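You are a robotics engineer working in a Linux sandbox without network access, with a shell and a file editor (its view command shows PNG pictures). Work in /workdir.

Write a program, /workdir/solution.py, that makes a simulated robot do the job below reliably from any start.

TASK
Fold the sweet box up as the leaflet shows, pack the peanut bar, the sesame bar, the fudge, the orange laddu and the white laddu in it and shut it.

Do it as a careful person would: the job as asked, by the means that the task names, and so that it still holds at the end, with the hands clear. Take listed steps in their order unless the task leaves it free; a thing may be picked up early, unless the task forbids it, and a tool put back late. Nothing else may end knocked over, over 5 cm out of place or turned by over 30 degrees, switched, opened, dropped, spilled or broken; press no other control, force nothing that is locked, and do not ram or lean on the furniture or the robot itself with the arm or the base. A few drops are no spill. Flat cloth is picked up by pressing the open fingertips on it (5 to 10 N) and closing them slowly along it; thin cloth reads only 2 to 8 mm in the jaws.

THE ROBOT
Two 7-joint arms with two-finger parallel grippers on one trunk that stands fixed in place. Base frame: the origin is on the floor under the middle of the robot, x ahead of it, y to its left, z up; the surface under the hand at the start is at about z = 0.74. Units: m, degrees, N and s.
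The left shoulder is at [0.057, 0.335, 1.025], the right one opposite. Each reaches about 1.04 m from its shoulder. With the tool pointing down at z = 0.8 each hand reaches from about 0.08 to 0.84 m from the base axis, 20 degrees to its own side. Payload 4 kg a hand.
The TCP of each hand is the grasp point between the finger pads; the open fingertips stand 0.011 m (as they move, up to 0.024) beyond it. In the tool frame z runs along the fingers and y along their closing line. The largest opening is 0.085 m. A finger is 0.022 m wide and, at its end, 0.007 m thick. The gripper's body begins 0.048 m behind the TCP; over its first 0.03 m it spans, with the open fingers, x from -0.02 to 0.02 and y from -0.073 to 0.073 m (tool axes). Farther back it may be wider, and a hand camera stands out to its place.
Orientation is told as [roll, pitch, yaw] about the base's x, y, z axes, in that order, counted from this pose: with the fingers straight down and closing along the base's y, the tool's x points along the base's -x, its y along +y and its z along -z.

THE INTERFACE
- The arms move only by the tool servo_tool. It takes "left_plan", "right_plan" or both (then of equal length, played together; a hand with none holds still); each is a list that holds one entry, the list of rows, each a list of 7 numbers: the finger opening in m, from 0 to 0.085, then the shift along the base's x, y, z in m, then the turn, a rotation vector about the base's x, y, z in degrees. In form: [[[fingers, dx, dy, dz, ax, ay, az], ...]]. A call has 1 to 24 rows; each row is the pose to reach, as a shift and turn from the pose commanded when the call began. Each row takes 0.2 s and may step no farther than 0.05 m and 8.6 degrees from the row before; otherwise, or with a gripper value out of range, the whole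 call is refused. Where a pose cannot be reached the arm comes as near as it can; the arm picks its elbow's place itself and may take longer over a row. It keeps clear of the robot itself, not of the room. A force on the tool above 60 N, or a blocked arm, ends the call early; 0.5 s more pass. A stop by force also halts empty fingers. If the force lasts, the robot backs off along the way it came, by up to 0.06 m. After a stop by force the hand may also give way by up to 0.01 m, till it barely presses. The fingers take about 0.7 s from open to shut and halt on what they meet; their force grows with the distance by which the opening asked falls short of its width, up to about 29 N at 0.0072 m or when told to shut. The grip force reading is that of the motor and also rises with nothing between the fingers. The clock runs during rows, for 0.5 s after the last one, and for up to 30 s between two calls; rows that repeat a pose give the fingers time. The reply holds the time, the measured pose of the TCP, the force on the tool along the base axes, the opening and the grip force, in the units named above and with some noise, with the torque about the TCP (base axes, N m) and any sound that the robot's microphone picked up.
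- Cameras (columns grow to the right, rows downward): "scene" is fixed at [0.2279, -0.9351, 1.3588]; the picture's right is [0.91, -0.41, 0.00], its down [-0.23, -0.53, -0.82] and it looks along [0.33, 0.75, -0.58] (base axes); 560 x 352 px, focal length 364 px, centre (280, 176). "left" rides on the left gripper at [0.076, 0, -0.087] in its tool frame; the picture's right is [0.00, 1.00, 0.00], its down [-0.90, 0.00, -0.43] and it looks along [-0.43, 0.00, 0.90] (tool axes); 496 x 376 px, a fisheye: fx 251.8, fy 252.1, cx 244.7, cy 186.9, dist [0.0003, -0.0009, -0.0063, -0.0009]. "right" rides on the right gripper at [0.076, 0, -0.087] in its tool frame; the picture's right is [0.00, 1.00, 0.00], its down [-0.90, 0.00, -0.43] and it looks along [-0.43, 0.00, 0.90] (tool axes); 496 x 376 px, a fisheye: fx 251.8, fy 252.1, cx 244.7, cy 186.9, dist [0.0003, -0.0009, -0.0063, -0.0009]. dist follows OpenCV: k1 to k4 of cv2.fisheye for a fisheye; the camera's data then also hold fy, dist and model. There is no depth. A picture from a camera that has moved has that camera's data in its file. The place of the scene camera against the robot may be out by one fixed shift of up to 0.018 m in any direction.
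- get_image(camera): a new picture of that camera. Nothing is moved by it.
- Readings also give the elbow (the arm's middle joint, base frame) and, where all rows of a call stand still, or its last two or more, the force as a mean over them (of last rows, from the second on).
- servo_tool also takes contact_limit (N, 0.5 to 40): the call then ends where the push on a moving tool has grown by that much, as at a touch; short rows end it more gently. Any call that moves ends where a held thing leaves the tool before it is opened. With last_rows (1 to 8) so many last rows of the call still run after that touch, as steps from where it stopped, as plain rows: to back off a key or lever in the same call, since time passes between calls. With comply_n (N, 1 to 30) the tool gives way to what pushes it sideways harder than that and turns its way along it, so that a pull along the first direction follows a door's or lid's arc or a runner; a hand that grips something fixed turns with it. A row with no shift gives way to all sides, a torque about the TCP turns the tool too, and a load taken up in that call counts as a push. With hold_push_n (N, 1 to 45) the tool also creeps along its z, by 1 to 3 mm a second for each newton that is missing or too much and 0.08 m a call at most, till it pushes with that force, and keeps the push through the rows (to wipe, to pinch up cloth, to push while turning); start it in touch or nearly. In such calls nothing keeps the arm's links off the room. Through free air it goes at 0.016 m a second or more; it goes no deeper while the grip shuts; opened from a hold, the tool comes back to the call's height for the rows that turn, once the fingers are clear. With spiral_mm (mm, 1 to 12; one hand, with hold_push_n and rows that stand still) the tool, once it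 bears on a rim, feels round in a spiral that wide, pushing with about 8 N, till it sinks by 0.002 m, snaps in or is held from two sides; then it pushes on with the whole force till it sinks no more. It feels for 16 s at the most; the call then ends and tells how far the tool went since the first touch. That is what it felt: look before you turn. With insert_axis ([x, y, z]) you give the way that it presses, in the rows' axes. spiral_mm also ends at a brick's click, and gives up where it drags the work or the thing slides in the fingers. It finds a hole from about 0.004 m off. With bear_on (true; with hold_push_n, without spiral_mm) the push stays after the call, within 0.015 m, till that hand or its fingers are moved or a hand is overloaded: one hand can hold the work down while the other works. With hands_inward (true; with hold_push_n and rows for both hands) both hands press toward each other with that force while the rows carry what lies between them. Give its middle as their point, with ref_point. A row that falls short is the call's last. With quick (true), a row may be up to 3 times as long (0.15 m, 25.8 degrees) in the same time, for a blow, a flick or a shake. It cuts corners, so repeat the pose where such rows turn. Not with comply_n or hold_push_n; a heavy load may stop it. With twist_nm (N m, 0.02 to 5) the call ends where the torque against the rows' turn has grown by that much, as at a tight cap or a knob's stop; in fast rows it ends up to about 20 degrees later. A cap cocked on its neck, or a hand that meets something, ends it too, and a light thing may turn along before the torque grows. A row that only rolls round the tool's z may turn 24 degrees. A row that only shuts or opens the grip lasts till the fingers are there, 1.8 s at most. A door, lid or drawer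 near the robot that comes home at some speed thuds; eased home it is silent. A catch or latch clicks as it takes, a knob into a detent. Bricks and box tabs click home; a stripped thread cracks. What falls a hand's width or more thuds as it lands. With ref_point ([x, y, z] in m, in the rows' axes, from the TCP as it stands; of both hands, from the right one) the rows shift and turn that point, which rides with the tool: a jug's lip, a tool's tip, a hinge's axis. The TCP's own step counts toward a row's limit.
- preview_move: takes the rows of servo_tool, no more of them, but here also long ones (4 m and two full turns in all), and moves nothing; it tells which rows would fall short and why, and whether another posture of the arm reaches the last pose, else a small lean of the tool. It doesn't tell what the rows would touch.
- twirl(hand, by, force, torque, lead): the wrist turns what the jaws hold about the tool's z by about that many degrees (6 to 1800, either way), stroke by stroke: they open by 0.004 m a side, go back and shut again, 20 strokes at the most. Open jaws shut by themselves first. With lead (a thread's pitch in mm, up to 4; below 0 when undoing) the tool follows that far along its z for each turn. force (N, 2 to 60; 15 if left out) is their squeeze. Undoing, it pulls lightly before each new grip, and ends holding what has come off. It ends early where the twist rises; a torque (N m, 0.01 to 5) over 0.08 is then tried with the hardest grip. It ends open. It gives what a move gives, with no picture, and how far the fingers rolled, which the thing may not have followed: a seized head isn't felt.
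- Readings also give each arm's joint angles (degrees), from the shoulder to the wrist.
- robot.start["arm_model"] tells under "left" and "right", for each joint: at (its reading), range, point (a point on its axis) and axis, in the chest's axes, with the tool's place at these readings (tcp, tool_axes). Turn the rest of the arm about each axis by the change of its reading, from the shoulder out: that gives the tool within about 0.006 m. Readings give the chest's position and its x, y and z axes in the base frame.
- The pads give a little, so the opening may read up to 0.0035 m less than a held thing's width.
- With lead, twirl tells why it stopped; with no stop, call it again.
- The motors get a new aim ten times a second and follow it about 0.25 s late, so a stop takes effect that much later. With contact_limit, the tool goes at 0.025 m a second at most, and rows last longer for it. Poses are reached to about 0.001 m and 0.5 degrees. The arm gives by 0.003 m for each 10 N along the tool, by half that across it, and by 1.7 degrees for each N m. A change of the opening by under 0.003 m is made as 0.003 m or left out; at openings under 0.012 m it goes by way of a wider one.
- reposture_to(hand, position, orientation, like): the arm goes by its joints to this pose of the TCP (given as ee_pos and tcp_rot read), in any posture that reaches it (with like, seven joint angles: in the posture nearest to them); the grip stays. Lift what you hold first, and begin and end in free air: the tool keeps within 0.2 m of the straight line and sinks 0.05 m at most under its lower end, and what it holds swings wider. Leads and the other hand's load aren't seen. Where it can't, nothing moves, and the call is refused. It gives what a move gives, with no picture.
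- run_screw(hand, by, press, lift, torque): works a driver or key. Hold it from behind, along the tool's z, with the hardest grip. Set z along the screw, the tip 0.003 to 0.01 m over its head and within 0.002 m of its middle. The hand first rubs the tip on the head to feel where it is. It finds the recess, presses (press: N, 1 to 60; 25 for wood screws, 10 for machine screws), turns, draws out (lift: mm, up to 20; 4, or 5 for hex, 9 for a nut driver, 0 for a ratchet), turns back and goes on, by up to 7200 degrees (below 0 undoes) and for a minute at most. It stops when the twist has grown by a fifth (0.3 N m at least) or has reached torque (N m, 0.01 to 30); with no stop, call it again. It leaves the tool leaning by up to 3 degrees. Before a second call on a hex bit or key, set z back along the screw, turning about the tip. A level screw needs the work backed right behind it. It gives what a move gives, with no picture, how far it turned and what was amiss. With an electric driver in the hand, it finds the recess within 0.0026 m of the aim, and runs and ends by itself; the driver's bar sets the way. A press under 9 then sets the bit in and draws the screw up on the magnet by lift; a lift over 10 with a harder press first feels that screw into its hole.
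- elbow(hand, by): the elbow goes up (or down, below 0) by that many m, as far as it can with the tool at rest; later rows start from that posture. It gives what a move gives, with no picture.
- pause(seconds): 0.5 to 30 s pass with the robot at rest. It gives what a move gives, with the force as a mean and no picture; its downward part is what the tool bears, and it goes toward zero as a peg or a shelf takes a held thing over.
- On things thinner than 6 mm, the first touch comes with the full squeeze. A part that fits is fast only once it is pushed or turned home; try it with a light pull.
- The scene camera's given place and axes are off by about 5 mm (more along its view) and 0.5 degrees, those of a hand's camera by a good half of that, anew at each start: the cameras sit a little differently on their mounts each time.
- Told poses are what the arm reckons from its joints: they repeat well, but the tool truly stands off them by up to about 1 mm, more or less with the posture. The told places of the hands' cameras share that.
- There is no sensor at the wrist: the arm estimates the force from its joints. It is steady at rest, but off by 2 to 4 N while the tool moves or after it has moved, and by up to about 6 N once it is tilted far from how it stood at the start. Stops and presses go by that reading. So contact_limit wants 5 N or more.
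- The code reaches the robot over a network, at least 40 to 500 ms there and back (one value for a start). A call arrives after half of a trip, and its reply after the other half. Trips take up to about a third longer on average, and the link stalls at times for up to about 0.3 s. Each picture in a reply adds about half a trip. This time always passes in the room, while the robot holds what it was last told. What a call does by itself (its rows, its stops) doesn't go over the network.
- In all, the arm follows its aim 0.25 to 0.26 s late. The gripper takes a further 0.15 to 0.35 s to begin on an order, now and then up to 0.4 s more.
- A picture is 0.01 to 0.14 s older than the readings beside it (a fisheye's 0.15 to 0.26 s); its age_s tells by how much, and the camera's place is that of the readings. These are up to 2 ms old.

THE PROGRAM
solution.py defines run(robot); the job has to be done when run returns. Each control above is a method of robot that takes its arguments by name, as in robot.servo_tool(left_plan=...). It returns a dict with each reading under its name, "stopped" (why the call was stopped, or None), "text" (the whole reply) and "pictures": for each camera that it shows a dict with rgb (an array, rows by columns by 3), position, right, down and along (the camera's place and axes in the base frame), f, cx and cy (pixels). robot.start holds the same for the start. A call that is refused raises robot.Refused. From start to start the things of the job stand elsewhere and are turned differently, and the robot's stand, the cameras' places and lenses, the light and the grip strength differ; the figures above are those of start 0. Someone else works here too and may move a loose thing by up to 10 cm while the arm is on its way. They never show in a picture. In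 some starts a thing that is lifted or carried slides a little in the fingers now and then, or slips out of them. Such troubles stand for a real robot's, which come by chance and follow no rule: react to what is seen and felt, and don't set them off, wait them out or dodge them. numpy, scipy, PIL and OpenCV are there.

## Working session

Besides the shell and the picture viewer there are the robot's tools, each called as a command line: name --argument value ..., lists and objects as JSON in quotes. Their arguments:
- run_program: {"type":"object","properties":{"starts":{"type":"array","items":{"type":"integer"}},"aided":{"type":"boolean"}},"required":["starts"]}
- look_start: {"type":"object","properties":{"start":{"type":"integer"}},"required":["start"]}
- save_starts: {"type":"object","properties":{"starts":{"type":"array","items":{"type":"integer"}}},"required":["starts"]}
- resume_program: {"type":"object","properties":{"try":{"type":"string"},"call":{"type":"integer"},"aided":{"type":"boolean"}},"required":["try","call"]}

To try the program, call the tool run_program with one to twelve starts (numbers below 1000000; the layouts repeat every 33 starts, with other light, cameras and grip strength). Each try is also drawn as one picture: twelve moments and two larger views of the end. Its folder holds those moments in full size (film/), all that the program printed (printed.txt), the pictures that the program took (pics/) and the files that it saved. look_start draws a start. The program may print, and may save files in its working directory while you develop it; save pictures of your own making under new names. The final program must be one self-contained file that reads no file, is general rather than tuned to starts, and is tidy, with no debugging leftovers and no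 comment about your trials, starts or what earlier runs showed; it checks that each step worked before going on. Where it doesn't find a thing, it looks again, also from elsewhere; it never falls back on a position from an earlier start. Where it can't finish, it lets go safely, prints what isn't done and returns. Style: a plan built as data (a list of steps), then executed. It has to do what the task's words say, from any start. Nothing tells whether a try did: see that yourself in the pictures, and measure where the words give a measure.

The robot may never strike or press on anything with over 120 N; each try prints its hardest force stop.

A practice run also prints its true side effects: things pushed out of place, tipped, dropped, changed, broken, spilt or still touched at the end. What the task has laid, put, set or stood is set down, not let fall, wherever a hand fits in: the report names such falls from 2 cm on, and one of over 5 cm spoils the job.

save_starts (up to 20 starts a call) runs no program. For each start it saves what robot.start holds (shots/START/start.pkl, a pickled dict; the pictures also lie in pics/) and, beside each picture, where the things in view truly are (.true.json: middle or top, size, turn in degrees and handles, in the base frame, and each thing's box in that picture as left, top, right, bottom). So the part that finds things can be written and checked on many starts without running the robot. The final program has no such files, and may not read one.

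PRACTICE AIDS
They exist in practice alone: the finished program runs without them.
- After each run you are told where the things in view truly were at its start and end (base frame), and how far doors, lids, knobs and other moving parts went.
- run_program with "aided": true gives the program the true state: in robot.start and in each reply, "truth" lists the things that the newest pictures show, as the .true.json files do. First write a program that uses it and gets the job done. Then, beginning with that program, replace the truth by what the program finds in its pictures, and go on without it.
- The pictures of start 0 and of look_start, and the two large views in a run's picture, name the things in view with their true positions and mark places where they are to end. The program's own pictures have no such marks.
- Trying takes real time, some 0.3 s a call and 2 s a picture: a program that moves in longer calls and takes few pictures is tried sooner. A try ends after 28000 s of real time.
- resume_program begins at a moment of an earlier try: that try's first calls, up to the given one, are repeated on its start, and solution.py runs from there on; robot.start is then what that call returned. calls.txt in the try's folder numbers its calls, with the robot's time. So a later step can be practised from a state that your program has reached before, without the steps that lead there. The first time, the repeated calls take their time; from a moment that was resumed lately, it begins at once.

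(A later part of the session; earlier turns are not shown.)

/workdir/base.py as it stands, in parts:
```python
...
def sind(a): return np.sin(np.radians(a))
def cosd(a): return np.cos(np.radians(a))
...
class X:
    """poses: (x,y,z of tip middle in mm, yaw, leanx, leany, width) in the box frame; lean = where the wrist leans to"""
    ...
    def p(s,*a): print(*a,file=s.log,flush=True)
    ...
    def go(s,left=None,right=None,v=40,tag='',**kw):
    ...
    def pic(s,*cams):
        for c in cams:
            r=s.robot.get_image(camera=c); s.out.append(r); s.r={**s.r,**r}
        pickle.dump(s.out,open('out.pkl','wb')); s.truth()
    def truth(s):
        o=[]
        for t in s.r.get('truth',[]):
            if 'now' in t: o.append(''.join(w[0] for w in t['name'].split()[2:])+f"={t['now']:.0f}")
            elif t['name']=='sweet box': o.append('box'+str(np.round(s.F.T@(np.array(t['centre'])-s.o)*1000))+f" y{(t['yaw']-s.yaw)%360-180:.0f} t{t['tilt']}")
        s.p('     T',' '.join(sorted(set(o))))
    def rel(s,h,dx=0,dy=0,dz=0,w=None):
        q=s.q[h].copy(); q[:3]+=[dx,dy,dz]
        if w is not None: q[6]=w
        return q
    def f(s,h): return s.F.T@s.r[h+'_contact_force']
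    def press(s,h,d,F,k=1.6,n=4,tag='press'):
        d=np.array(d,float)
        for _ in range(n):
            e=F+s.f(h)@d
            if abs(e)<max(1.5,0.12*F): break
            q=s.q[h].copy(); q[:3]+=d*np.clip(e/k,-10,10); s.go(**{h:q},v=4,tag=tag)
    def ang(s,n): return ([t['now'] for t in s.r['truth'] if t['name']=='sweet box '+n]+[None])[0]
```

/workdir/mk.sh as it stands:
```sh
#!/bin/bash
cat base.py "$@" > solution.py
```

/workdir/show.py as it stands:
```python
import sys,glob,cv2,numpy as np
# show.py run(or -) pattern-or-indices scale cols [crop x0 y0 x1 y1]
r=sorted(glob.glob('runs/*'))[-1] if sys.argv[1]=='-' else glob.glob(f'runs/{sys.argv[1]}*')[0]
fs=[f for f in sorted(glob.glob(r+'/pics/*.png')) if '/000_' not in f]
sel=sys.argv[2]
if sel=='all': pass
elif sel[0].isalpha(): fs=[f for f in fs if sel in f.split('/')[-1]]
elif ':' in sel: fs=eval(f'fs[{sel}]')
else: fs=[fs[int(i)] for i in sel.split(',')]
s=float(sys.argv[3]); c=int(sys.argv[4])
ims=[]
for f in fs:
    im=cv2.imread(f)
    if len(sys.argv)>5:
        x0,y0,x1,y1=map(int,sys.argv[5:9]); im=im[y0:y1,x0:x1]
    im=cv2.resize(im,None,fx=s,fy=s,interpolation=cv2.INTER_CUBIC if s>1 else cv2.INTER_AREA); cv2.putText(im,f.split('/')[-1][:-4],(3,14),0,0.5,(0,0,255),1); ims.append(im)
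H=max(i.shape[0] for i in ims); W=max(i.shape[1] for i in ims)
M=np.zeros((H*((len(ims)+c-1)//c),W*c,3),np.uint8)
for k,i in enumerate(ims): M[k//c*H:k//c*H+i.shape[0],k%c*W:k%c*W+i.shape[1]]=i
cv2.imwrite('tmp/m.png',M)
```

```bash
cd /workdir; cat $(ls -d runs/* | tail -1)/log.txt
```

```text
press t=9 L 21.1 20.3 7.1 |90 5 25 w0.0 fl(-4 7 18) fr(-0 -0 0)
press t=10 L 21.5 19.8 7.0 |90 5 25 w0.0 fl(-6 9 24) fr(-0 -0 0)
     T box[ 1. -1.  1.] y0 t0 bw=0 fw=0 iw=-0 lfe=0 ls=0 rbe=0 rfe=0 rs=0 wt=-0
== -90 0 10 t=11 fl(-6 8 24) R -152.9 20.0 -0.2 |-90 0 -0 w0.0 fr(1 -2 1)
push t=12 fl(-6 8 24) R -148.2 20.4 -0.3 |-90 0 -0 w0.0 fr(-0 -1 2)
press t=13 fl(-3 7 23) R -145.5 19.9 -0.4 |-90 1 -0 w0.0 fr(-7 -1 4)
press t=14 fl(-2 6 23) R -144.6 19.8 -0.3 |-90 1 -0 w0.0 fr(-8 -2 5)
press t=15 fl(-2 6 23) R -144.5 19.7 -0.3 |-90 1 -0 w0.0 fr(-9 -2 5)
a3 t=16 fl(-1 6 22) R -143.8 19.8 -0.3 |-90 1 0 w0.0 fr(-8 -2 -0)
     T box[ 3. -2.  1.] y0 t0 bw=0 fw=0 iw=-0 lfe=0 ls=0 rbe=0 rfe=0 rs=0 wt=-0
a6 t=17 fl(-1 6 23) R -143.2 19.6 2.5 |-90 1 -0 w0.0 fr(-6 -2 -2)
     T box[ 4. -2.  1.] y0 t0 bw=0 fw=0 iw=-0 lfe=0 ls=0 rbe=0 rfe=0 rs=3 wt=-0
a9 t=18 fl(-0 5 22) R -142.6 19.7 4.5 |-90 1 -0 w0.0 fr(-7 -2 -3)
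     T box[ 4. -2.  1.] y-1 t0 bw=0 fw=0 iw=-0 lfe=0 ls=0 rbe=0 rfe=0 rs=5 wt=-0
a12 t=19 fl(-0 5 22) R -142.6 19.7 6.4 |-90 1 -0 w0.0 fr(-6 -2 -3)
     T box[ 4. -2.  1.] y-1 t0 bw=0 fw=0 iw=-0 lfe=0 ls=0 rbe=0 rfe=0 rs=8 wt=-0
a16 t=20 fl(-0 5 22) R -141.9 19.7 9.6 |-90 1 -0 w0.0 fr(-7 -2 -3)
     T box[ 4. -2.  1.] y-1 t0 bw=0 fw=0 iw=-0 lfe=0 ls=0 rbe=0 rfe=0 rs=11 wt=-0
a20 t=21 fl(-0 5 22) R -134.7 19.7 15.8 |-90 -0 0 w0.0 fr(0 -1 -0)
     T box[ 4. -2.  1.] y-1 t0 bw=0 fw=0 iw=-0 lfe=0 ls=0 rbe=0 rfe=0 rs=-0 wt=-0
== 0 0 10 t=24 fl(-0 5 22) R -158.5 19.9 -0.2 |0 -0 -0 w0.0 fr(-0 -2 6)
push t=25 fl(-0 5 22) R -152.7 20.2 -0.2 |0 -0 0 w0.0 fr(-1 -1 3)
press t=26 fl(-0 5 22) R -148.2 20.2 -0.4 |-0 -0 -0 w0.0 fr(-6 -2 3)
press t=27 fl(0 5 22) R -148.2 20.3 -0.4 |-0 0 -0 w0.0 fr(-9 -2 5)
a3 t=28 fl(0 5 22) R -148.1 20.2 -0.3 |-0 0 -0 w0.0 fr(-9 -0 0)
     T box[ 4. -2.  1.] y-1 t0 bw=0 fw=0 iw=-0 lfe=0 ls=0 rbe=0 rfe=0 rs=0 wt=-0
a6 t=29 fl(0 4 22) R -147.9 19.9 1.6 |-0 0 -0 w0.0 fr(-7 -2 -2)
     T box[ 5. -3.  1.] y0 t0 bw=0 fw=0 iw=-0 lfe=0 ls=0 rbe=0 rfe=0 rs=2 wt=-0
a9 t=30 fl(0 4 22) R -147.6 20.0 4.0 |-0 0 -0 w0.0 fr(-7 -2 -3)
     T box[ 5. -3.  1.] y0 t0 bw=0 fw=0 iw=-0 lfe=0 ls=0 rbe=0 rfe=0 rs=5 wt=-0
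a12 t=31 fl(0 4 22) R -147.5 19.9 6.3 |-0 0 -0 w0.0 fr(-7 -2 -2)
     T box[ 5. -3.  1.] y0 t0 bw=0 fw=0 iw=-0 lfe=0 ls=0 rbe=0 rfe=0 rs=8 wt=-0
a16 t=32 fl(0 4 21) R -141.1 19.9 12.7 |-0 -0 -0 w0.0 fr(0 0 -1)
     T box[ 5. -3.  1.] y0 t0 bw=0 fw=0 iw=-0 lfe=0 ls=0 rbe=0 rfe=0 rs=0 wt=-0
== 0 5 12 t=33 fl(0 4 21) R -157.6 20.3 0.5 |-0 5 -0 w0.0 fr(-1 -1 3)
push t=34 fl(0 4 21) R -152.4 19.9 0.8 |0 5 -0 w0.0 fr(-2 -1 2)
press t=35 fl(0 4 21) R -147.9 19.4 0.8 |0 5 -0 w0.0 fr(-5 -2 4)
press t=36 fl(1 4 21) R -147.8 19.5 0.8 |-0 6 -0 w0.0 fr(-10 -2 6)
press t=37 fl(1 3 21) R -147.7 19.5 0.8 |0 6 -0 w0.0 fr(-12 -1 6)
a3 t=38 fl(1 3 21) R -147.4 19.7 0.8 |-0 6 -0 w0.0 fr(-11 -2 1)
     T box[ 5. -3.  1.] y0 t0 bw=0 fw=0 iw=-0 lfe=0 ls=0 rbe=0 rfe=0 rs=0 wt=-0
a6 t=38 fl(1 3 21) R -147.0 19.7 2.3 |-0 6 -0 w0.0 fr(-11 -1 -2)
     T box[ 6. -3.  1.] y0 t0 bw=0 fw=0 iw=-0 lfe=0 ls=0 rbe=0 rfe=0 rs=2 wt=-0
a9 t=40 fl(1 2 20) R -146.4 19.5 4.9 |0 6 -0 w0.0 fr(-10 -1 -2)
     T box[ 6. -3.  1.] y0 t0 bw=0 fw=0 iw=-0 lfe=0 ls=0 rbe=0 rfe=0 rs=5 wt=-0
a12 t=40 fl(1 2 21) R -145.8 19.7 7.4 |-0 6 -0 w0.0 fr(-10 -1 -2)
     T box[ 7. -3.  1.] y0 t0 bw=0 fw=0 iw=-0 lfe=0 ls=0 rbe=0 rfe=0 rs=8 wt=-0
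a16 t=41 fl(1 2 20) R -145.4 19.5 9.8 |-0 6 -0 w0.0 fr(-9 -2 -3)
     T box[ 7. -3.  1.] y0 t0 bw=0 fw=0 iw=-0 lfe=0 ls=0 rbe=0 rfe=0 rs=10 wt=-0
a20 t=42 fl(1 2 20) R -137.0 20.2 16.0 |-0 5 -0 w0.0 fr(1 -1 0)
     T box[ 7. -3.  1.] y0 t0 bw=0 fw=0 iw=-0 lfe=0 ls=0 rbe=0 rfe=0 rs=0 wt=-0
     T box[ 7. -3.  1.] y0 t0 bw=0 fw=0 iw=-0 lfe=0 ls=0 rbe=0 rfe=0 rs=0 wt=-0
```

```bash
cd /workdir; head -12 runs/009_start0/calls.txt | tr '\n' ';'; cat > e1.py <<'E'
def run(robot):
    x=X(robot,(0.5762,-0.2606,11.9))
    x.press('left',(0,0,-1),25,k=1.3)
    x.pic('right')
    yaw,hw=-90,6.5
    x.go(right=[[-152-hw,20,10,yaw,0,0,0],[-146-hw,20,-1,yaw,0,0,0]])
    x.go(right=[-142-hw+4,20,-1,yaw,0,0,0],v=2,tag='push')
    x.press('right',(1,0,0),11,k=1.1)
    d=x.q['right'][0]+142+hw-3.5; x.p('d',d)
    H=-88
    arc=lambda a:[H-(50.5-d)*cosd(a)-hw,20,-1+(50.5-d)*sind(a),yaw,0,0,0]
    for a in (10,20,30,40,50,60):
        x.go(right=[arc(a-5),arc(a)],v=4,tag=f'a{a}'); x.truth()
    x.go(right=x.rel('right',dx=-8,dz=12),v=4); x.truth()
    x.go(right=[[-170,20,50,yaw,0,0,0]],v=10); x.truth()
    x.go(right=[[-160,20,3,yaw,0,0,0]],v=10,tag='free'); x.truth()
    for a,z in ((35,10),(50,20),(70,25),(88,30)):
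        x.go(right=[H-50.5*cosd(a)-1.5-hw,20,z,yaw,0,0,0],v=4,tag=f'p{a}'); x.truth()
    x.pic('right')
    x.go(right=[-150,20,30,yaw,0,0,0],v=8,tag='free'); x.truth()
    x.r=robot.pause(seconds=5); x.truth()
    for a in (105,120,135):
        z=42*sind(a)
        x.go(right=[H-42*cosd(a)-hw,20,z,yaw,0,0,0],v=8,tag=f'p{a}'); x.truth()
        x.go(right=[-135,20,30,yaw,0,0,0],v=8,tag='free'); x.truth()
    x.r=robot.pause(seconds=10); x.truth()
    x.pic('right')
E
./mk.sh e1.py
```

```text
1 4.5 s servo_tool;2 6.2 s servo_tool;3 7.7 s servo_tool;4 8.9 s servo_tool;5 9.9 s servo_tool;6 9.9 s get_image;7 11.1 s servo_tool;8 12.3 s servo_tool;9 13.3 s servo_tool;10 14.1 s servo_tool;11 14.8 s servo_tool;12 15.8 s servo_tool;
```

resume_program --try "008_start0" --call 3 --aided true

```text
start 0: the program ran to its end; ended at 63 s after 31 calls; force stops 0; side effects: wj box is still touched; picture: runs/010_start0/film.png
truly, at the start (base frame, m): sweet box middle [0.576, -0.261, 0.741], turned -168.0 degrees; peanut bar middle [0.748, 0.195, 0.75], turned -121.0 degrees; sweet box inside top [0.576, -0.262, 0.743], turned -168.0 degrees; sesame bar middle [0.549, 0.277, 0.75], turned 161.0 degrees; fudge middle [0.521, 0.137, 0.751], turned 123.0 degrees; orange laddu middle [0.523, 0.026, 0.756], turned -5.0 degrees; white laddu middle [0.687, 0.113, 0.756], turned 163.0 degrees; sweet box front wall middle [0.551, -0.141, 0.741], turned to -0.0 degrees (shut 90.0, open 0.0); sweet box right front ear middle [0.437, -0.165, 0.741], turned to -0.0 degrees (shut 90.0, open 0.0); sweet box wall top middle [0.545, -0.113, 0.741], turned to -0.0 degrees (shut 90.0, open 0.0); sweet box right side middle [0.461, -0.285, 0.741], turned to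 0.0 degrees (shut 90.0, open 0.0); sweet box inner wall middle [0.539, -0.085, 0.741], turned to 0.0 degrees (shut 90.0, open 0.0); sweet box left front ear middle [0.666, -0.117, 0.741], turned to -0.0 degrees (shut 90.0, open 0.0); sweet box left side middle [0.691, -0.237, 0.741], turned to 0.0 degrees (shut 90.0, open 0.0); sweet box back wall middle [0.601, -0.38, 0.741], turned to -0.0 degrees (shut 90.0, open 0.0); sweet box right back ear middle [0.486, -0.404, 0.741], turned to 0.0 degrees (shut 90.0, open 0.0)
truly, at the end (base frame, m): sweet box middle [0.583, -0.262, 0.741], turned -169.0 degrees; peanut bar middle [0.748, 0.195, 0.75], turned -121.0 degrees; sweet box inside top [0.584, -0.264, 0.743], turned -169.0 degrees; sesame bar middle [0.549, 0.277, 0.75], turned 161.0 degrees; fudge middle [0.521, 0.137, 0.751], turned 123.0 degrees; orange laddu middle [0.523, 0.026, 0.756], turned -5.0 degrees; white laddu middle [0.687, 0.113, 0.756], turned 163.0 degrees; sweet box right side middle [0.468, -0.285, 0.741], turned to 0.0 degrees (shut 90.0, open 0.0); sweet box front wall middle [0.559, -0.142, 0.742], turned to 0.0 degrees (shut 90.0, open 0.0); sweet box left side middle [0.698, -0.239, 0.742], turned to 0.0 degrees (shut 90.0, open 0.0); sweet box right front ear middle [0.445, -0.165, 0.742], turned to 0.0 degrees (shut 90.0, open 0.0); sweet box wall top middle [0.554, -0.114, 0.742], turned to -0.0 degrees (shut 90.0, open 0.0); sweet box left front ear middle [0.674, -0.119, 0.742], turned to 0.1 degrees (shut 90.0, open 0.0); sweet box inner wall middle [0.548, -0.086, 0.742], turned to -0.0 degrees (shut 90.0, open 0.0); sweet box right back ear middle [0.492, -0.404, 0.742], turned to 0.0 degrees (shut 90.0, open 0.0); sweet box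 back wall middle [0.607, -0.382, 0.741], turned to 0.0 degrees (shut 90.0, open 0.0)
truly, parts that move: sweet box front wall turns from 90 (shut) to 0 (open) degrees: -0 at the start, -0 to -0 on the way, 0 at the end; sweet box right front ear turns from 90 (shut) to 0 (open) degrees: -0 at the start, -0 to -0 on the way, 0 at the end; sweet box wall top turns from 90 (shut) to 0 (open) degrees: -0 at the start, -0 to -0 on the way, -0 at the end; sweet box right side turns from 90 (shut) to 0 (open) degrees: 0 at the start, 0 to 11.1 on the way, 0 at the end; sweet box inner wall turns from 90 (shut) to 0 (open) degrees: 0 at the start, 0 to 0 on the way, -0 at the end; sweet box left front ear turns from 90 (shut) to 0 (open) degrees: -0 at the start, -0 to 0.1 on the way, 0.1 at the end; sweet box left side turns from 90 (shut) to 0 (open) degrees: 0 at the start, 0 to 0 on the way, 0 at the end; sweet box back wall turns from 90 (shut) to 0 (open) degrees: -0 at the start, -0 to -0 on the way, 0 at the end
```

```bash
cd /workdir; cat $(ls -d runs/* | tail -1)/log.txt | sed 's/ [a-z]*=-\?0\b//g'
```

```text
press t=9 L 21.1 20.3 7.1 |90 5 25 w0.0 fl(-4 7 18) fr(-0 -0 0)
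press t=10 L 21.5 19.8 7.0 |90 5 25 w0.0 fl(-6 9 24) fr(-0 -0 0)
     T box[ 1. -1.  1.] y0 t0
 t=11 fl(-6 8 24) R -153.1 19.6 -0.2 |-90 0 -0 w0.0 fr(0 -1 1)
push t=12 fl(-6 8 24) R -147.6 20.2 -0.3 |-90 0 -0 w0.0 fr(-2 -1 2)
press t=13 fl(-1 5 22) R -144.1 19.4 -0.4 |-90 1 0 w0.0 fr(-9 -1 5)
press t=14 fl(-0 4 21) R -143.0 19.5 -0.4 |-90 1 0 w0.0 fr(-10 -1 5)
d 10.227169021487555
a10 t=15 fl(1 4 22) R -141.7 19.6 3.6 |-90 1 0 w0.0 fr(-7 -3 -2)
     T box[ 5. -3.  1.] y-1 t0 rs=4
a20 t=16 fl(1 3 22) R -140.3 19.7 9.4 |-90 1 0 w0.0 fr(-9 -3 -2)
     T box[ 5. -3.  1.] y-1 t0 rs=11
a30 t=17 fl(1 3 22) R -130.6 20.3 18.9 |-90 -0 0 w0.0 fr(1 -1 -0)
     T box[ 6. -3.  1.] y-1 t0
a40 t=18 fl(2 3 21) R -125.9 19.1 24.9 |-90 -0 0 w0.0 fr(-0 -1 -1)
     T box[ 6. -3.  1.] y-1 t0
a50 t=19 fl(2 3 22) R -120.6 20.1 29.9 |-90 -0 0 w0.0 fr(0 -1 -1)
     T box[ 6. -3.  1.] y-1 t0
a60 t=20 fl(2 3 22) R -115.5 19.9 33.5 |-90 -0 0 w0.0 fr(-1 -1 -1)
     T box[ 6. -3.  1.] y-1 t0
 t=22 fl(2 3 21) R -123.6 19.8 46.0 |-90 -0 0 w0.0 fr(1 -1 -1)
     T box[ 6. -3.  1.] y-1 t0
 t=23 fl(2 3 22) R -170.7 19.8 49.8 |-90 -0 0 w0.0 fr(1 -2 0)
     T box[ 6. -3.  1.] y-1 t0
free t=25 fl(2 3 21) R -160.6 20.5 2.7 |-90 0 0 w0.0 fr(1 -1 -1)
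     T box[ 6. -3.  1.] y-1 t0
p35 t=27 fl(2 3 22) R -138.1 19.5 9.8 |-90 -0 0 w0.0 fr(0 -0 -2)
     T box[ 6. -3.  1.] y-1 t0
p50 t=28 fl(2 3 22) R -129.6 20.1 20.0 |-90 -0 0 w0.0 fr(0 -1 0)
     T box[ 6. -3.  1.] y-1 t0
p70 t=29 fl(2 3 21) R -113.9 20.1 24.8 |-90 -0 0 w0.0 fr(-1 -2 0)
     T box[ 6. -3.  1.] y-1 t0
p88 t=31 fl(2 3 22) R -98.4 19.8 30.3 |-90 -0 0 w0.0 fr(-2 0 0)
     T box[ 6. -3.  1.] y-1 t0
     T box[ 6. -3.  1.] y-1 t0
free t=33 fl(2 3 21) R -151.0 19.9 30.3 |-90 -0 0 w0.0 fr(2 -2 -0)
     T box[ 6. -3.  1.] y-1 t0
     T box[ 6. -3.  1.] y-1 t0
p105 t=41 fl(2 3 21) R -84.0 20.2 40.8 |-90 -0 0 w0.0 fr(0 -2 -1)
     T box[ 6. -3.  1.] y-1 t0
free t=43 fl(2 3 21) R -135.5 20.2 30.4 |-90 -0 0 w0.0 fr(1 -2 -0)
     T box[ 6. -3.  1.] y-1 t0
p120 t=45 fl(2 3 21) R -74.4 20.2 36.4 |-90 0 0 w0.0 fr(1 -1 -0)
     T box[ 6. -3.  1.] y-1 t0
free t=47 fl(2 3 21) R -135.7 19.9 30.1 |-90 -0 0 w0.0 fr(2 -1 -0)
     T box[ 6. -3.  1.] y-1 t0
p135 t=50 fl(2 3 21) R -66.0 20.3 29.2 |-90 -0 0 w0.0 fr(0 0 -2)
     T box[ 6. -3.  1.] y-1 t0
free t=52 fl(2 2 21) R -135.6 19.6 29.7 |-90 -0 0 w0.0 fr(1 -0 -1)
     T box[ 6. -3.  1.] y-1 t0
     T box[ 6. -3.  1.] y-1 t0
     T box[ 6. -3.  1.] y-1 t0
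```

```bash
cd /workdir; cat > e1.py <<'E'
def run(robot):
    x=X(robot,(0.5762,-0.2606,11.9))
    yaw=-90
    def q(a,xi,dz,r=50.5):
        P=np.array([-91.5-r*cosd(a)-1.5*sind(a),1.5+r*sind(a)-1.5*cosd(a)]); Q=np.array([xi,3.])
        for _ in range(3):
            ph=np.degrees(np.arctan2(P[1]-Q[1],Q[0]-P[0])); Q[1]=3+6.5*max(0,sind(ph))
        M=(P+Q)/2
        return [M[0],0,M[1]+dz,yaw,ph,0,np.linalg.norm(P-Q)]
    x.go(right=[q(0,-64,80,56),q(0,-64,6,56)],left=[-130,260,130,90,0,25,85],tag='above')
    x.go(right=q(0,-64,-12,56),v=4,tag='press'); x.pic('left','right')
    x.go(right=[q(0,-68,-12,48)]*2,v=4,tag='close'); x.truth(); x.p(x.r['right_gripper_force'],x.r['right_moment'])
    for a in (10,20,30,40,50,60):
        x.go(right=[q(b,-68-b*0.1,-12,48) for b in (a-5,a)],v=4,tag=f'a{a}'); x.truth(); x.p(x.r['right_gripper_force'],x.r['right_moment'])
        if a==30: x.pic('left')
        if a>10 and x.ang('right side')<3: break
    x.pic('left')
    x.go(right=x.rel('right',dx=-8,dz=15,w=85),v=4); x.truth()
    x.go(right=x.rel('right',dz=50),v=10); x.truth()
    x.r=robot.pause(seconds=4); x.truth()
E
./mk.sh e1.py; cat > lg <<'E'
#!/bin/bash
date; n=${1:-1}; for d in $(ls -d /workdir/runs/* | tail -$n); do echo "## $d"; cat $d/log.txt | sed 's/ [a-z]*=-\?0\b//g; s/-0\b\([ )]\)/0\1/g'; done
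E
chmod +x lg
```

```text
(no output)
```

run_program --starts '[0]' --aided true

```text
start 0: the program ran to its end; ended at 20 s after 13 calls; force stops 0; side effects: none; picture: runs/011_start0/film.png
truly, at the start (base frame, m): sweet box middle [0.576, -0.261, 0.741], turned -168.0 degrees; peanut bar middle [0.748, 0.195, 0.75], turned -121.0 degrees; sweet box inside top [0.576, -0.262, 0.743], turned -168.0 degrees; sesame bar middle [0.549, 0.277, 0.75], turned 161.0 degrees; fudge middle [0.521, 0.137, 0.751], turned 123.0 degrees; orange laddu middle [0.523, 0.026, 0.756], turned -5.0 degrees; white laddu middle [0.687, 0.113, 0.756], turned 163.0 degrees; sweet box front wall middle [0.551, -0.141, 0.741], turned to -0.0 degrees (shut 90.0, open 0.0); sweet box right front ear middle [0.437, -0.165, 0.741], turned to -0.0 degrees (shut 90.0, open 0.0); sweet box wall top middle [0.545, -0.113, 0.741], turned to -0.0 degrees (shut 90.0, open 0.0); sweet box right side middle [0.461, -0.285, 0.741], turned to 0.0 degrees (shut 90.0, open 0.0); sweet box inner wall middle [0.539, -0.085, 0.741], turned to 0.0 degrees (shut 90.0, open 0.0); sweet box left front ear middle [0.666, -0.117, 0.741], turned to -0.0 degrees (shut 90.0, open 0.0); sweet box left side middle [0.691, -0.237, 0.741], turned to 0.0 degrees (shut 90.0, open 0.0); sweet box back wall middle [0.601, -0.38, 0.741], turned to -0.0 degrees (shut 90.0, open 0.0); sweet box right back ear middle [0.486, -0.404, 0.741], turned to 0.0 degrees (shut 90.0, open 0.0)
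truly, at the end (base frame, m): sweet box middle [0.571, -0.262, 0.742], turned -168.0 degrees; peanut bar middle [0.748, 0.195, 0.75], turned -121.0 degrees; sweet box inside top [0.572, -0.263, 0.743], turned -168.0 degrees; sesame bar middle [0.549, 0.277, 0.75], turned 161.0 degrees; fudge middle [0.521, 0.137, 0.751], turned 123.0 degrees; orange laddu middle [0.523, 0.026, 0.756], turned -5.0 degrees; white laddu middle [0.687, 0.113, 0.756], turned 163.0 degrees; sweet box right side middle [0.457, -0.286, 0.742], turned to 2.1 degrees (shut 90.0, open 0.0); sweet box right back ear middle [0.482, -0.405, 0.742], turned to 0.0 degrees (shut 90.0, open 0.0); sweet box right front ear middle [0.432, -0.166, 0.742], turned to 0.0 degrees (shut 90.0, open 0.0); sweet box back wall middle [0.597, -0.381, 0.741], turned to -0.0 degrees (shut 90.0, open 0.0); sweet box front wall middle [0.546, -0.142, 0.742], turned to 0.1 degrees (shut 90.0, open 0.0); sweet box wall top middle [0.54, -0.114, 0.742], turned to 0.0 degrees (shut 90.0, open 0.0); sweet box inner wall middle [0.534, -0.086, 0.742], turned to 0.0 degrees (shut 90.0, open 0.0); sweet box left side middle [0.686, -0.237, 0.742], turned to 0.0 degrees (shut 90.0, open 0.0); sweet box right lid wing middle [0.517, -0.521, 0.742], turned to 0.0 degrees (shut 90.0, open 0.0)
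truly, parts that move: sweet box front wall turns from 90 (shut) to 0 (open) degrees: -0 at the start, -0 to 0.1 on the way, 0.1 at the end; sweet box right front ear turns from 90 (shut) to 0 (open) degrees: -0 at the start, -0 to -0 on the way, 0 at the end; sweet box wall top turns from 90 (shut) to 0 (open) degrees: -0 at the start, -0 to -0 on the way, 0 at the end; sweet box right side turns from 90 (shut) to 0 (open) degrees: 0 at the start, 0 to 15.2 on the way, 2.1 at the end; sweet box inner wall turns from 90 (shut) to 0 (open) degrees: 0 at the start, 0 to 0 on the way, 0 at the end; sweet box left front ear turns from 90 (shut) to 0 (open) degrees: -0 at the start, -0 to -0 on the way, -0 at the end; sweet box left side turns from 90 (shut) to 0 (open) degrees: 0 at the start, 0 to 0 on the way, 0 at the end; sweet box back wall turns from 90 (shut) to 0 (open) degrees: -0 at the start, -0 to -0 on the way, -0 at the end
```

```bash
cd /workdir; ./lg; python3 show.py - all 1.2 2
```

```text
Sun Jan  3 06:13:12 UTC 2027
## /workdir/runs/011_start0
above t=4 L -130.1 260.4 130.1 |90 0 25 w85.1 fl(-1 0 1) R -106.0 -0.1 8.2 |-90 -2 0 w85.1 fr(0 0 0)
press t=6 fl(-1 0 1) R -106.1 -0.1 1.1 |-90 -2 0 w85.7 fr(-5 -1 24)
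     T box[-0. -0.  1.] y0 t0
close t=8 fl(-1 0 1) R -106.1 -0.1 1.2 |-90 -2 0 w75.2 fr(-7 -2 23)
     T box[-2.  0.  1.] y0 t0
16.0 [0.13, 0.43, -0.08]
a10 t=9 fl(-1 0 1) R -102.9 0.0 3.5 |-90 2 0 w73.6 fr(-5 -1 17)
     T box[2. 0. 1.] y0 t0 rs=6
14.1 [0.31, -0.78, -0.18]
a20 t=10 fl(-1 0 1) R -102.5 0.1 7.9 |-90 9 0 w72.0 fr(-5 0 17)
     T box[2. 0. 1.] y0 t0 rs=15
14.9 [0.25, -0.72, -0.21]
   !! stopped in row 2 (right hand): the held thing left the tool; the commanded pose is now the measured one
a30 t=12 fl(-2 0 1) R -99.5 -0.0 7.1 |-90 16 0 w65.2 fr(-1 -2 2)
     T box[-5. -0.  1.] y0 t0 rs=2
0.1 [0.28, -0.17, -0.06]
     T box[-5. -0.  1.] y0 t0 rs=2
     T box[-5. -0.  1.] y0 t0 rs=2
 t=13 fl(-2 0 1) R -108.0 -0.1 21.3 |-90 16 0 w85.1 fr(1 0 -1)
     T box[-5. -0.  2.] y0 t0 rs=2
 t=15 fl(-2 0 1) R -107.3 -0.5 71.9 |-90 16 0 w85.1 fr(1 -1 -2)
     T box[-5. -0.  2.] y0 t0 rs=2
     T box[-5. -0.  2.] y0 t0 rs=2
```

View /workdir/tmp/m.png

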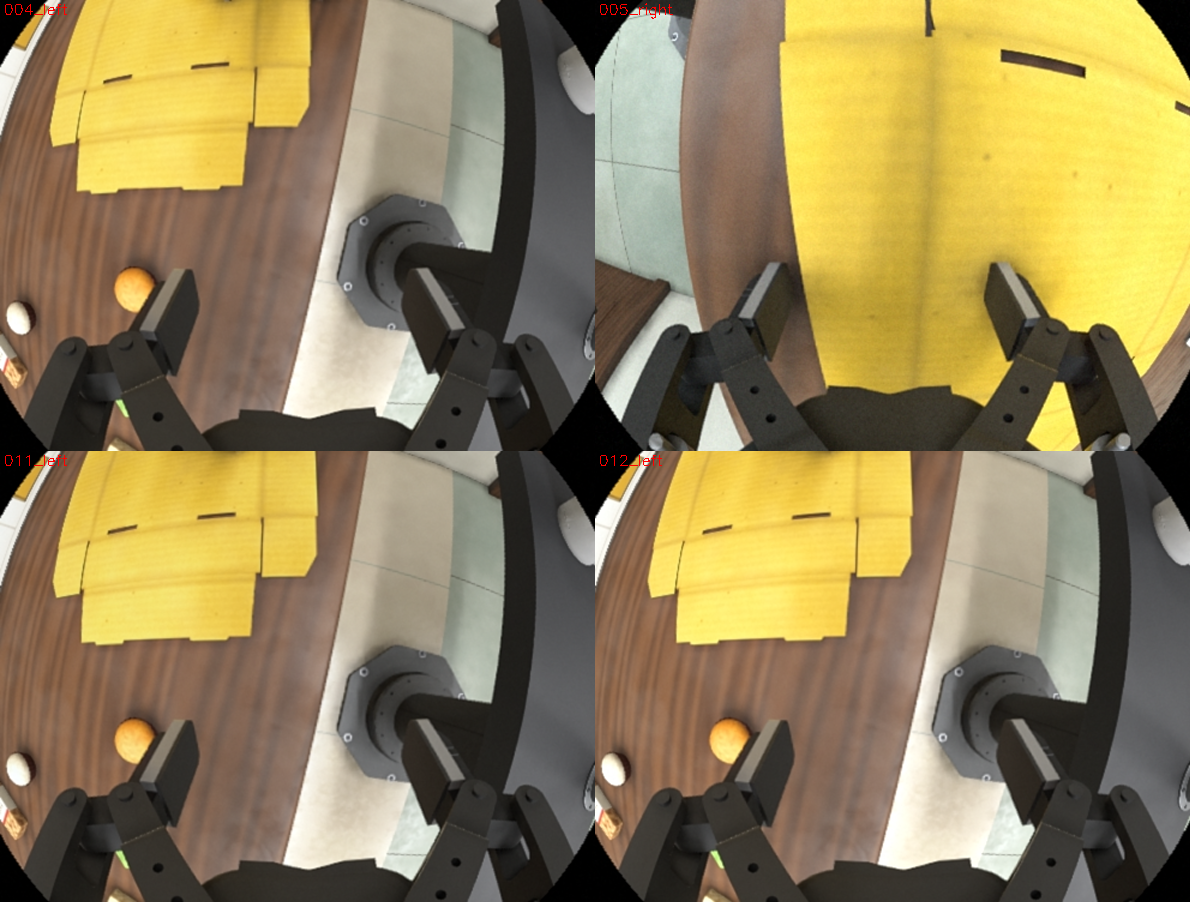

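```bash
cd /workdir; cat > e1.py <<'E'
def run(robot):
    x=X(robot,(0.5762,-0.2606,11.9))
    x.press('left',(0,0,-1),25,k=1.3)
    x.pic('right')
    def q(xa,za,xb,zb,lean=0):
        return [(xa+xb)/2-11,20,(za+zb)/2,-np.degrees(np.arctan2(xa-xb,92)),lean,-np.degrees(np.arctan2(za-zb,92)),85]
    x.go(right=[q(-152,15,-160,15),q(-147,-1,-155,-1)],v=10)
    x.go(right=q(-130,-0.5,-140,-0.5),v=4,tag='push')
    x.go(right=q(-130,9,-140,-0.5),v=2,tag='lift'); x.truth()
    x.go(right=q(-140,9,-130,1),v=2,tag='swap'); x.truth()
    x.go(right=[q(-140,6,-130,6),q(-131,7,-131,7)],v=2,tag='both'); x.truth()
    H=-88
    for a in (20,30,45,60,75,90):
        X_=H-43*cosd(a)-1.5; z=min(43*sind(a)-5,30)
        x.go(right=q(X_,z,X_,z),v=4,tag=f'a{a}'); x.truth()
        if x.ang('right side')<4: return
    x.pic('right')
    x.go(right=q(-145,25,-145,25),v=8,tag='free'); x.truth()
    x.r=robot.pause(seconds=5); x.truth()
    for a in (105,120,135):
        z=42*sind(a); X_=H-42*cosd(a)
        x.go(right=q(X_,z,X_,z),v=8,tag=f'p{a}'); x.truth()
        x.go(right=q(-135,25,-135,25),v=8,tag='free'); x.truth()
    x.r=robot.pause(seconds=10); x.truth()
    x.pic('right')
E
./mk.sh e1.py
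```

```text
(no output)
```

resume_program --try "008_start0" --call 3 --aided true

```text
start 0: the program ran to its end; ended at 20 s after 10 calls; force stops 0; side effects: wj box is still touched; picture: runs/012_start0/film.png
truly, at the start (base frame, m): sweet box middle [0.576, -0.261, 0.741], turned -168.0 degrees; peanut bar middle [0.748, 0.195, 0.75], turned -121.0 degrees; sweet box inside top [0.576, -0.262, 0.743], turned -168.0 degrees; sesame bar middle [0.549, 0.277, 0.75], turned 161.0 degrees; fudge middle [0.521, 0.137, 0.751], turned 123.0 degrees; orange laddu middle [0.523, 0.026, 0.756], turned -5.0 degrees; white laddu middle [0.687, 0.113, 0.756], turned 163.0 degrees; sweet box front wall middle [0.551, -0.141, 0.741], turned to -0.0 degrees (shut 90.0, open 0.0); sweet box right front ear middle [0.437, -0.165, 0.741], turned to -0.0 degrees (shut 90.0, open 0.0); sweet box wall top middle [0.545, -0.113, 0.741], turned to -0.0 degrees (shut 90.0, open 0.0); sweet box right side middle [0.461, -0.285, 0.741], turned to 0.0 degrees (shut 90.0, open 0.0); sweet box inner wall middle [0.539, -0.085, 0.741], turned to 0.0 degrees (shut 90.0, open 0.0); sweet box left front ear middle [0.666, -0.117, 0.741], turned to -0.0 degrees (shut 90.0, open 0.0); sweet box left side middle [0.691, -0.237, 0.741], turned to 0.0 degrees (shut 90.0, open 0.0); sweet box back wall middle [0.601, -0.38, 0.741], turned to -0.0 degrees (shut 90.0, open 0.0); sweet box right back ear middle [0.486, -0.404, 0.741], turned to 0.0 degrees (shut 90.0, open 0.0)
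truly, at the end (base frame, m): sweet box middle [0.583, -0.262, 0.741], turned -169.0 degrees; peanut bar middle [0.748, 0.195, 0.75], turned -121.0 degrees; sweet box inside top [0.583, -0.264, 0.743], turned -169.0 degrees; sesame bar middle [0.549, 0.277, 0.75], turned 161.0 degrees; fudge middle [0.521, 0.137, 0.751], turned 123.0 degrees; orange laddu middle [0.523, 0.026, 0.756], turned -5.0 degrees; white laddu middle [0.687, 0.113, 0.756], turned 163.0 degrees; sweet box right side middle [0.468, -0.285, 0.742], turned to 0.0 degrees (shut 90.0, open 0.0); sweet box front wall middle [0.559, -0.142, 0.742], turned to 0.0 degrees (shut 90.0, open 0.0); sweet box left side middle [0.698, -0.239, 0.742], turned to 0.0 degrees (shut 90.0, open 0.0); sweet box right front ear middle [0.444, -0.165, 0.742], turned to 0.0 degrees (shut 90.0, open 0.0); sweet box wall top middle [0.553, -0.114, 0.742], turned to -0.0 degrees (shut 90.0, open 0.0); sweet box left front ear middle [0.674, -0.119, 0.742], turned to 0.1 degrees (shut 90.0, open 0.0); sweet box right back ear middle [0.492, -0.405, 0.742], turned to 0.0 degrees (shut 90.0, open 0.0); sweet box inner wall middle [0.548, -0.086, 0.742], turned to -0.0 degrees (shut 90.0, open 0.0); sweet box back wall middle [0.607, -0.382, 0.741], turned to 0.0 degrees (shut 90.0, open 0.0)
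truly, parts that move: sweet box front wall turns from 90 (shut) to 0 (open) degrees: -0 at the start, -0 to -0 on the way, 0 at the end; sweet box right front ear turns from 90 (shut) to 0 (open) degrees: -0 at the start, -0 to -0 on the way, 0 at the end; sweet box wall top turns from 90 (shut) to 0 (open) degrees: -0 at the start, -0 to -0 on the way, -0 at the end; sweet box right side turns from 90 (shut) to 0 (open) degrees: 0 at the start, 0 to 7.5 on the way, 0 at the end; sweet box inner wall turns from 90 (shut) to 0 (open) degrees: 0 at the start, 0 to 0 on the way, -0 at the end; sweet box left front ear turns from 90 (shut) to 0 (open) degrees: -0 at the start, -0 to 0.1 on the way, 0.1 at the end; sweet box left side turns from 90 (shut) to 0 (open) degrees: 0 at the start, 0 to 0 on the way, 0 at the end; sweet box back wall turns from 90 (shut) to 0 (open) degrees: -0 at the start, -0 to -0 on the way, 0 at the end
```

```bash
cd /workdir; ./lg
```

```text
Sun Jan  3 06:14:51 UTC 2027
## /workdir/runs/012_start0
press t=9 L 21.1 20.3 7.1 |90 5 25 w0.0 fl(-4 7 18) fr(0 0 0)
press t=10 L 21.5 19.8 7.0 |90 5 25 w0.0 fl(-6 9 24) fr(0 0 0)
     T box[ 1. -1.  1.] y0 t0
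 t=13 fl(-6 8 24) R -163.1 20.1 -0.2 |-5 0 0 w85.1 fr(-1 -1 3)
push t=15 fl(-1 3 21) R -152.7 21.0 -0.1 |-5 0 0 w85.7 fr(-9 -1 6)
lift t=16 fl(-2 3 21) R -148.5 20.0 4.6 |-6 0 -6 w85.1 fr(0 0 -1)
     T box[ 5. -3.  1.] y-1 t0
swap t=17 fl(-1 3 20) R -152.7 18.4 3.7 |6 0 -5 w85.1 fr(-7 -3 0)
     T box[ 5. -3.  1.] y-1 t0
both t=18 fl(-1 3 20) R -147.1 20.1 5.0 |-1 0 0 w85.1 fr(-5 -2 -2)
     T box[ 5. -3.  1.] y-1 t0 rs=5
a20 t=19 fl(-1 3 20) R -146.3 19.7 6.9 |-1 0 0 w85.1 fr(-6 -2 -2)
     T box[ 6. -3.  1.] y-1 t0 rs=8
a30 t=20 fl(0 2 20) R -138.4 20.3 16.6 |0 0 0 w85.1 fr(-1 -1 -1)
     T box[ 6. -3.  1.] y-1 t0
```

```bash
cd /workdir; cat >> base.py <<'E'
    def force(s,h,F,k=1.8,n=4,tag='force'):
        for _ in range(n):
            e=s.f(h)-np.array(F)
            if np.linalg.norm(e)<3.5: break
            q=s.q[h].copy(); q[:3]+=np.clip(e/k,-12,12); s.go(**{h:q},v=4,tag=tag)
E
python3 - <<'E'
s=open('e1.py').read()
s=s.replace("x.press('left',(0,0,-1),25,k=1.3)","x.force('left',(3,0,32))")
a=s.index("    x.go(right=q(-130,-0.5"); b=s.index("    H=-88")
s=s[:a]+"""    x.go(right=q(-130,0.5,-142,0.5),v=4,tag='push')
    x.go(right=q(-130,8,-142,0),v=2,tag='lift'); x.truth()
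    x.go(right=q(-142,8,-130,1),v=2,tag='swap'); x.truth()
    x.go(right=[q(-142,6,-130,6),q(-133,7,-133,7)],v=2,tag='both'); x.truth()
"""+s[b:]
s=s.replace("H=-88","H=-90")
open('e1.py','w').write(s)
E
./mk.sh e1.py
```

```text
(no output)
```

resume_program --try "008_start0" --call 3 --aided true

```text
start 0: the program ran to its end; ended at 60 s after 27 calls; force stops 0; side effects: wj box is still touched; picture: runs/013_start0/film.png
truly, at the start (base frame, m): sweet box middle [0.576, -0.261, 0.741], turned -168.0 degrees; peanut bar middle [0.748, 0.195, 0.75], turned -121.0 degrees; sweet box inside top [0.576, -0.262, 0.743], turned -168.0 degrees; sesame bar middle [0.549, 0.277, 0.75], turned 161.0 degrees; fudge middle [0.521, 0.137, 0.751], turned 123.0 degrees; orange laddu middle [0.523, 0.026, 0.756], turned -5.0 degrees; white laddu middle [0.687, 0.113, 0.756], turned 163.0 degrees; sweet box front wall middle [0.551, -0.141, 0.741], turned to -0.0 degrees (shut 90.0, open 0.0); sweet box right front ear middle [0.437, -0.165, 0.741], turned to -0.0 degrees (shut 90.0, open 0.0); sweet box wall top middle [0.545, -0.113, 0.741], turned to -0.0 degrees (shut 90.0, open 0.0); sweet box right side middle [0.461, -0.285, 0.741], turned to 0.0 degrees (shut 90.0, open 0.0); sweet box inner wall middle [0.539, -0.085, 0.741], turned to 0.0 degrees (shut 90.0, open 0.0); sweet box left front ear middle [0.666, -0.117, 0.741], turned to -0.0 degrees (shut 90.0, open 0.0); sweet box left side middle [0.691, -0.237, 0.741], turned to 0.0 degrees (shut 90.0, open 0.0); sweet box back wall middle [0.601, -0.38, 0.741], turned to -0.0 degrees (shut 90.0, open 0.0); sweet box right back ear middle [0.486, -0.404, 0.741], turned to 0.0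 degrees (shut 90.0, open 0.0)
truly, at the end (base frame, m): sweet box middle [0.577, -0.261, 0.741], turned -168.0 degrees; peanut bar middle [0.748, 0.195, 0.75], turned -121.0 degrees; sweet box inside top [0.577, -0.262, 0.743], turned -168.0 degrees; sesame bar middle [0.549, 0.277, 0.75], turned 161.0 degrees; fudge middle [0.521, 0.137, 0.751], turned 123.0 degrees; orange laddu middle [0.523, 0.026, 0.756], turned -5.0 degrees; white laddu middle [0.687, 0.113, 0.756], turned 163.0 degrees; sweet box right side middle [0.478, -0.281, 0.765], turned to 68.4 degrees (shut 90.0, open 0.0); sweet box front wall middle [0.552, -0.141, 0.742], turned to 0.0 degrees (shut 90.0, open 0.0); sweet box left side middle [0.692, -0.237, 0.742], turned to 0.0 degrees (shut 90.0, open 0.0); sweet box right front ear middle [0.453, -0.161, 0.765], turned to -1.3 degrees (shut 90.0, open 0.0); sweet box wall top middle [0.546, -0.113, 0.742], turned to -0.0 degrees (shut 90.0, open 0.0); sweet box left front ear middle [0.667, -0.117, 0.742], turned to 0.0 degrees (shut 90.0, open 0.0); sweet box right back ear middle [0.502, -0.401, 0.765], turned to -1.3 degrees (shut 90.0, open 0.0); sweet box inner wall middle [0.54, -0.085, 0.742], turned to -0.0 degrees (shut 90.0, open 0.0); sweet box back wall middle [0.602, -0.381, 0.741], turned to 0.0 degrees (shut 90.0, open 0.0)
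truly, parts that move: sweet box front wall turns from 90 (shut) to 0 (open) degrees: -0 at the start, -0 to 0.1 on the way, 0 at the end; sweet box right front ear turns from 90 (shut) to 0 (open) degrees: -0 at the start, -1.3 to -0 on the way, -1.3 at the end; sweet box wall top turns from 90 (shut) to 0 (open) degrees: -0 at the start, -0 to -0 on the way, -0 at the end; sweet box right side turns from 90 (shut) to 0 (open) degrees: 0 at the start, 0 to 135.2 on the way, 68.4 at the end; sweet box inner wall turns from 90 (shut) to 0 (open) degrees: 0 at the start, 0 to 0 on the way, -0 at the end; sweet box left front ear turns from 90 (shut) to 0 (open) degrees: -0 at the start, -0 to -0 on the way, 0 at the end; sweet box left side turns from 90 (shut) to 0 (open) degrees: 0 at the start, 0 to 0 on the way, 0 at the end; sweet box back wall turns from 90 (shut) to 0 (open) degrees: -0 at the start, -0 to -0 on the way, 0 at the end
```

```bash
cd /workdir; ./lg
```

```text
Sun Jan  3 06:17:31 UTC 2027
## /workdir/runs/013_start0
force t=9 L 21.1 20.3 7.0 |90 5 25 w0.0 fl(-3 7 20) fr(0 0 0)
force t=10 L 21.1 20.4 7.1 |90 4 26 w0.0 fl(-1 3 26) fr(0 0 0)
force t=11 L 21.2 20.4 7.2 |90 4 26 w0.0 fl(1 0 28) fr(0 0 0)
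force t=12 L 21.2 20.2 7.1 |90 4 27 w0.0 fl(1 0 30) fr(0 0 0)
     T box[-0. -0.  1.] y0 t0
 t=15 fl(1 1 31) R -162.6 20.2 -0.2 |-5 0 0 w85.1 fr(0 -1 2)
push t=17 fl(1 0 30) R -157.4 20.9 -0.1 |-6 1 0 w85.7 fr(-16 0 5)
lift t=18 fl(2 0 31) R -156.7 20.6 3.1 |-6 1 -4 w85.1 fr(-13 1 3)
     T box[ 1. -1.  1.] y0 t0 rs=7
swap t=19 fl(2 0 30) R -157.0 18.3 3.2 |6 1 -4 w85.1 fr(-14 -3 1)
     T box[ 1. -1.  1.] y0 t0 rs=7
both t=20 fl(2 0 31) R -151.6 19.2 3.8 |0 1 0 w84.8 fr(-10 -3 -4)
     T box[ 1. -1.  1.] y0 t0 rs=12
a20 t=21 fl(2 0 31) R -150.9 19.1 6.0 |0 1 0 w84.8 fr(-10 -2 -4)
     T box[ 1. -1.  1.] y0 t0 rs=14
a30 t=22 fl(2 0 31) R -148.4 19.2 13.6 |0 1 0 w84.8 fr(-13 -1 -2)
     T box[ 1. -1.  1.] y0 t0 rs=23
a45 t=23 fl(2 0 30) R -142.3 19.6 24.8 |0 1 0 w85.7 fr(-14 -3 4)
     T box[ 1. -1.  1.] y0 t0 rs=38
a60 t=24 fl(2 0 31) R -129.1 20.4 31.5 |0 0 0 w85.7 fr(-8 0 5)
     T box[ 1. -1.  1.] y0 t0 rs=59
a75 t=25 fl(2 0 30) R -116.9 20.0 30.6 |0 0 0 w85.1 fr(-5 -1 3)
     T box[ 1. -1.  1.] y0 t0 rs=74
a90 t=26 fl(2 0 31) R -105.3 19.9 29.7 |0 0 0 w85.1 fr(-3 -1 0)
     T box[ 1. -1.  1.] y0 t0 rs=87
     T box[ 1. -1.  1.] y0 t0 rs=87
free t=29 fl(2 0 31) R -156.8 20.8 24.4 |0 0 0 w85.1 fr(2 -2 0)
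     T box[ 1. -1.  1.] y0 t0 rs=42
     T box[ 1. -1.  1.] y0 t0 rs=42
p105 t=37 fl(2 0 31) R -93.6 19.8 37.9 |0 0 0 w85.1 fr(-5 -2 -1)
     T box[ 1. -1.  1.] y0 t0 rs=105
free t=39 fl(2 0 31) R -146.5 20.3 24.6 |0 0 0 w85.1 fr(2 -1 0)
     T box[ 1. -1.  1.] y0 t0 rs=51
p120 t=42 fl(2 0 31) R -83.4 20.2 34.3 |0 0 0 w85.1 fr(-4 -1 0)
     T box[ 1. -1.  1.] y0 t0 rs=121
free t=44 fl(2 0 31) R -146.4 19.9 24.7 |0 0 0 w85.1 fr(2 -1 0)
     T box[ 1. -1.  1.] y0 t0 rs=60
p135 t=47 fl(2 0 30) R -75.2 20.3 29.1 |0 0 0 w85.1 fr(-7 -1 1)
     T box[ 1. -1.  1.] y0 t0 rbe=-1 rfe=-1 rs=135
free t=49 fl(2 0 31) R -146.3 20.5 24.4 |0 0 0 w85.1 fr(2 0 1)
     T box[ 1. -1.  1.] y0 t0 rbe=-1 rfe=-1 rs=68
     T box[ 1. -1.  1.] y0 t0 rbe=-1 rfe=-1 rs=68
     T box[ 1. -1.  1.] y0 t0 rbe=-1 rfe=-1 rs=68
```

```bash
cd /workdir; tail -3 runs/013_start0/calls.txt
cat > e1.py <<'E'
def run(robot):
    x=X(robot,(0.5762,-0.2606,11.9))
    x.force('left',(3,0,20))
    x.pic('right')
    def q(xa,za): return [xa-11,20,za,0,0,0,85]
    H=-90.5
    arc=lambda a:q(H-42*cosd(a)-1.5*sind(a),1.5+42*sind(a)-1.5*cosd(a))
    for a in (150,165,185):
        x.go(right=[arc(b) for b in list(np.arange(75,a,15))+[a]],v=15,tag=f'p{a}'); x.truth()
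        x.go(right=[arc(b) for b in np.arange(a,55,-15)],v=15,tag='free'); x.truth()
    x.pic('right')
E
./mk.sh e1.py
```

```text
28 49.3 s servo_tool
29 59.9 s pause
30 60.0 s get_image
```

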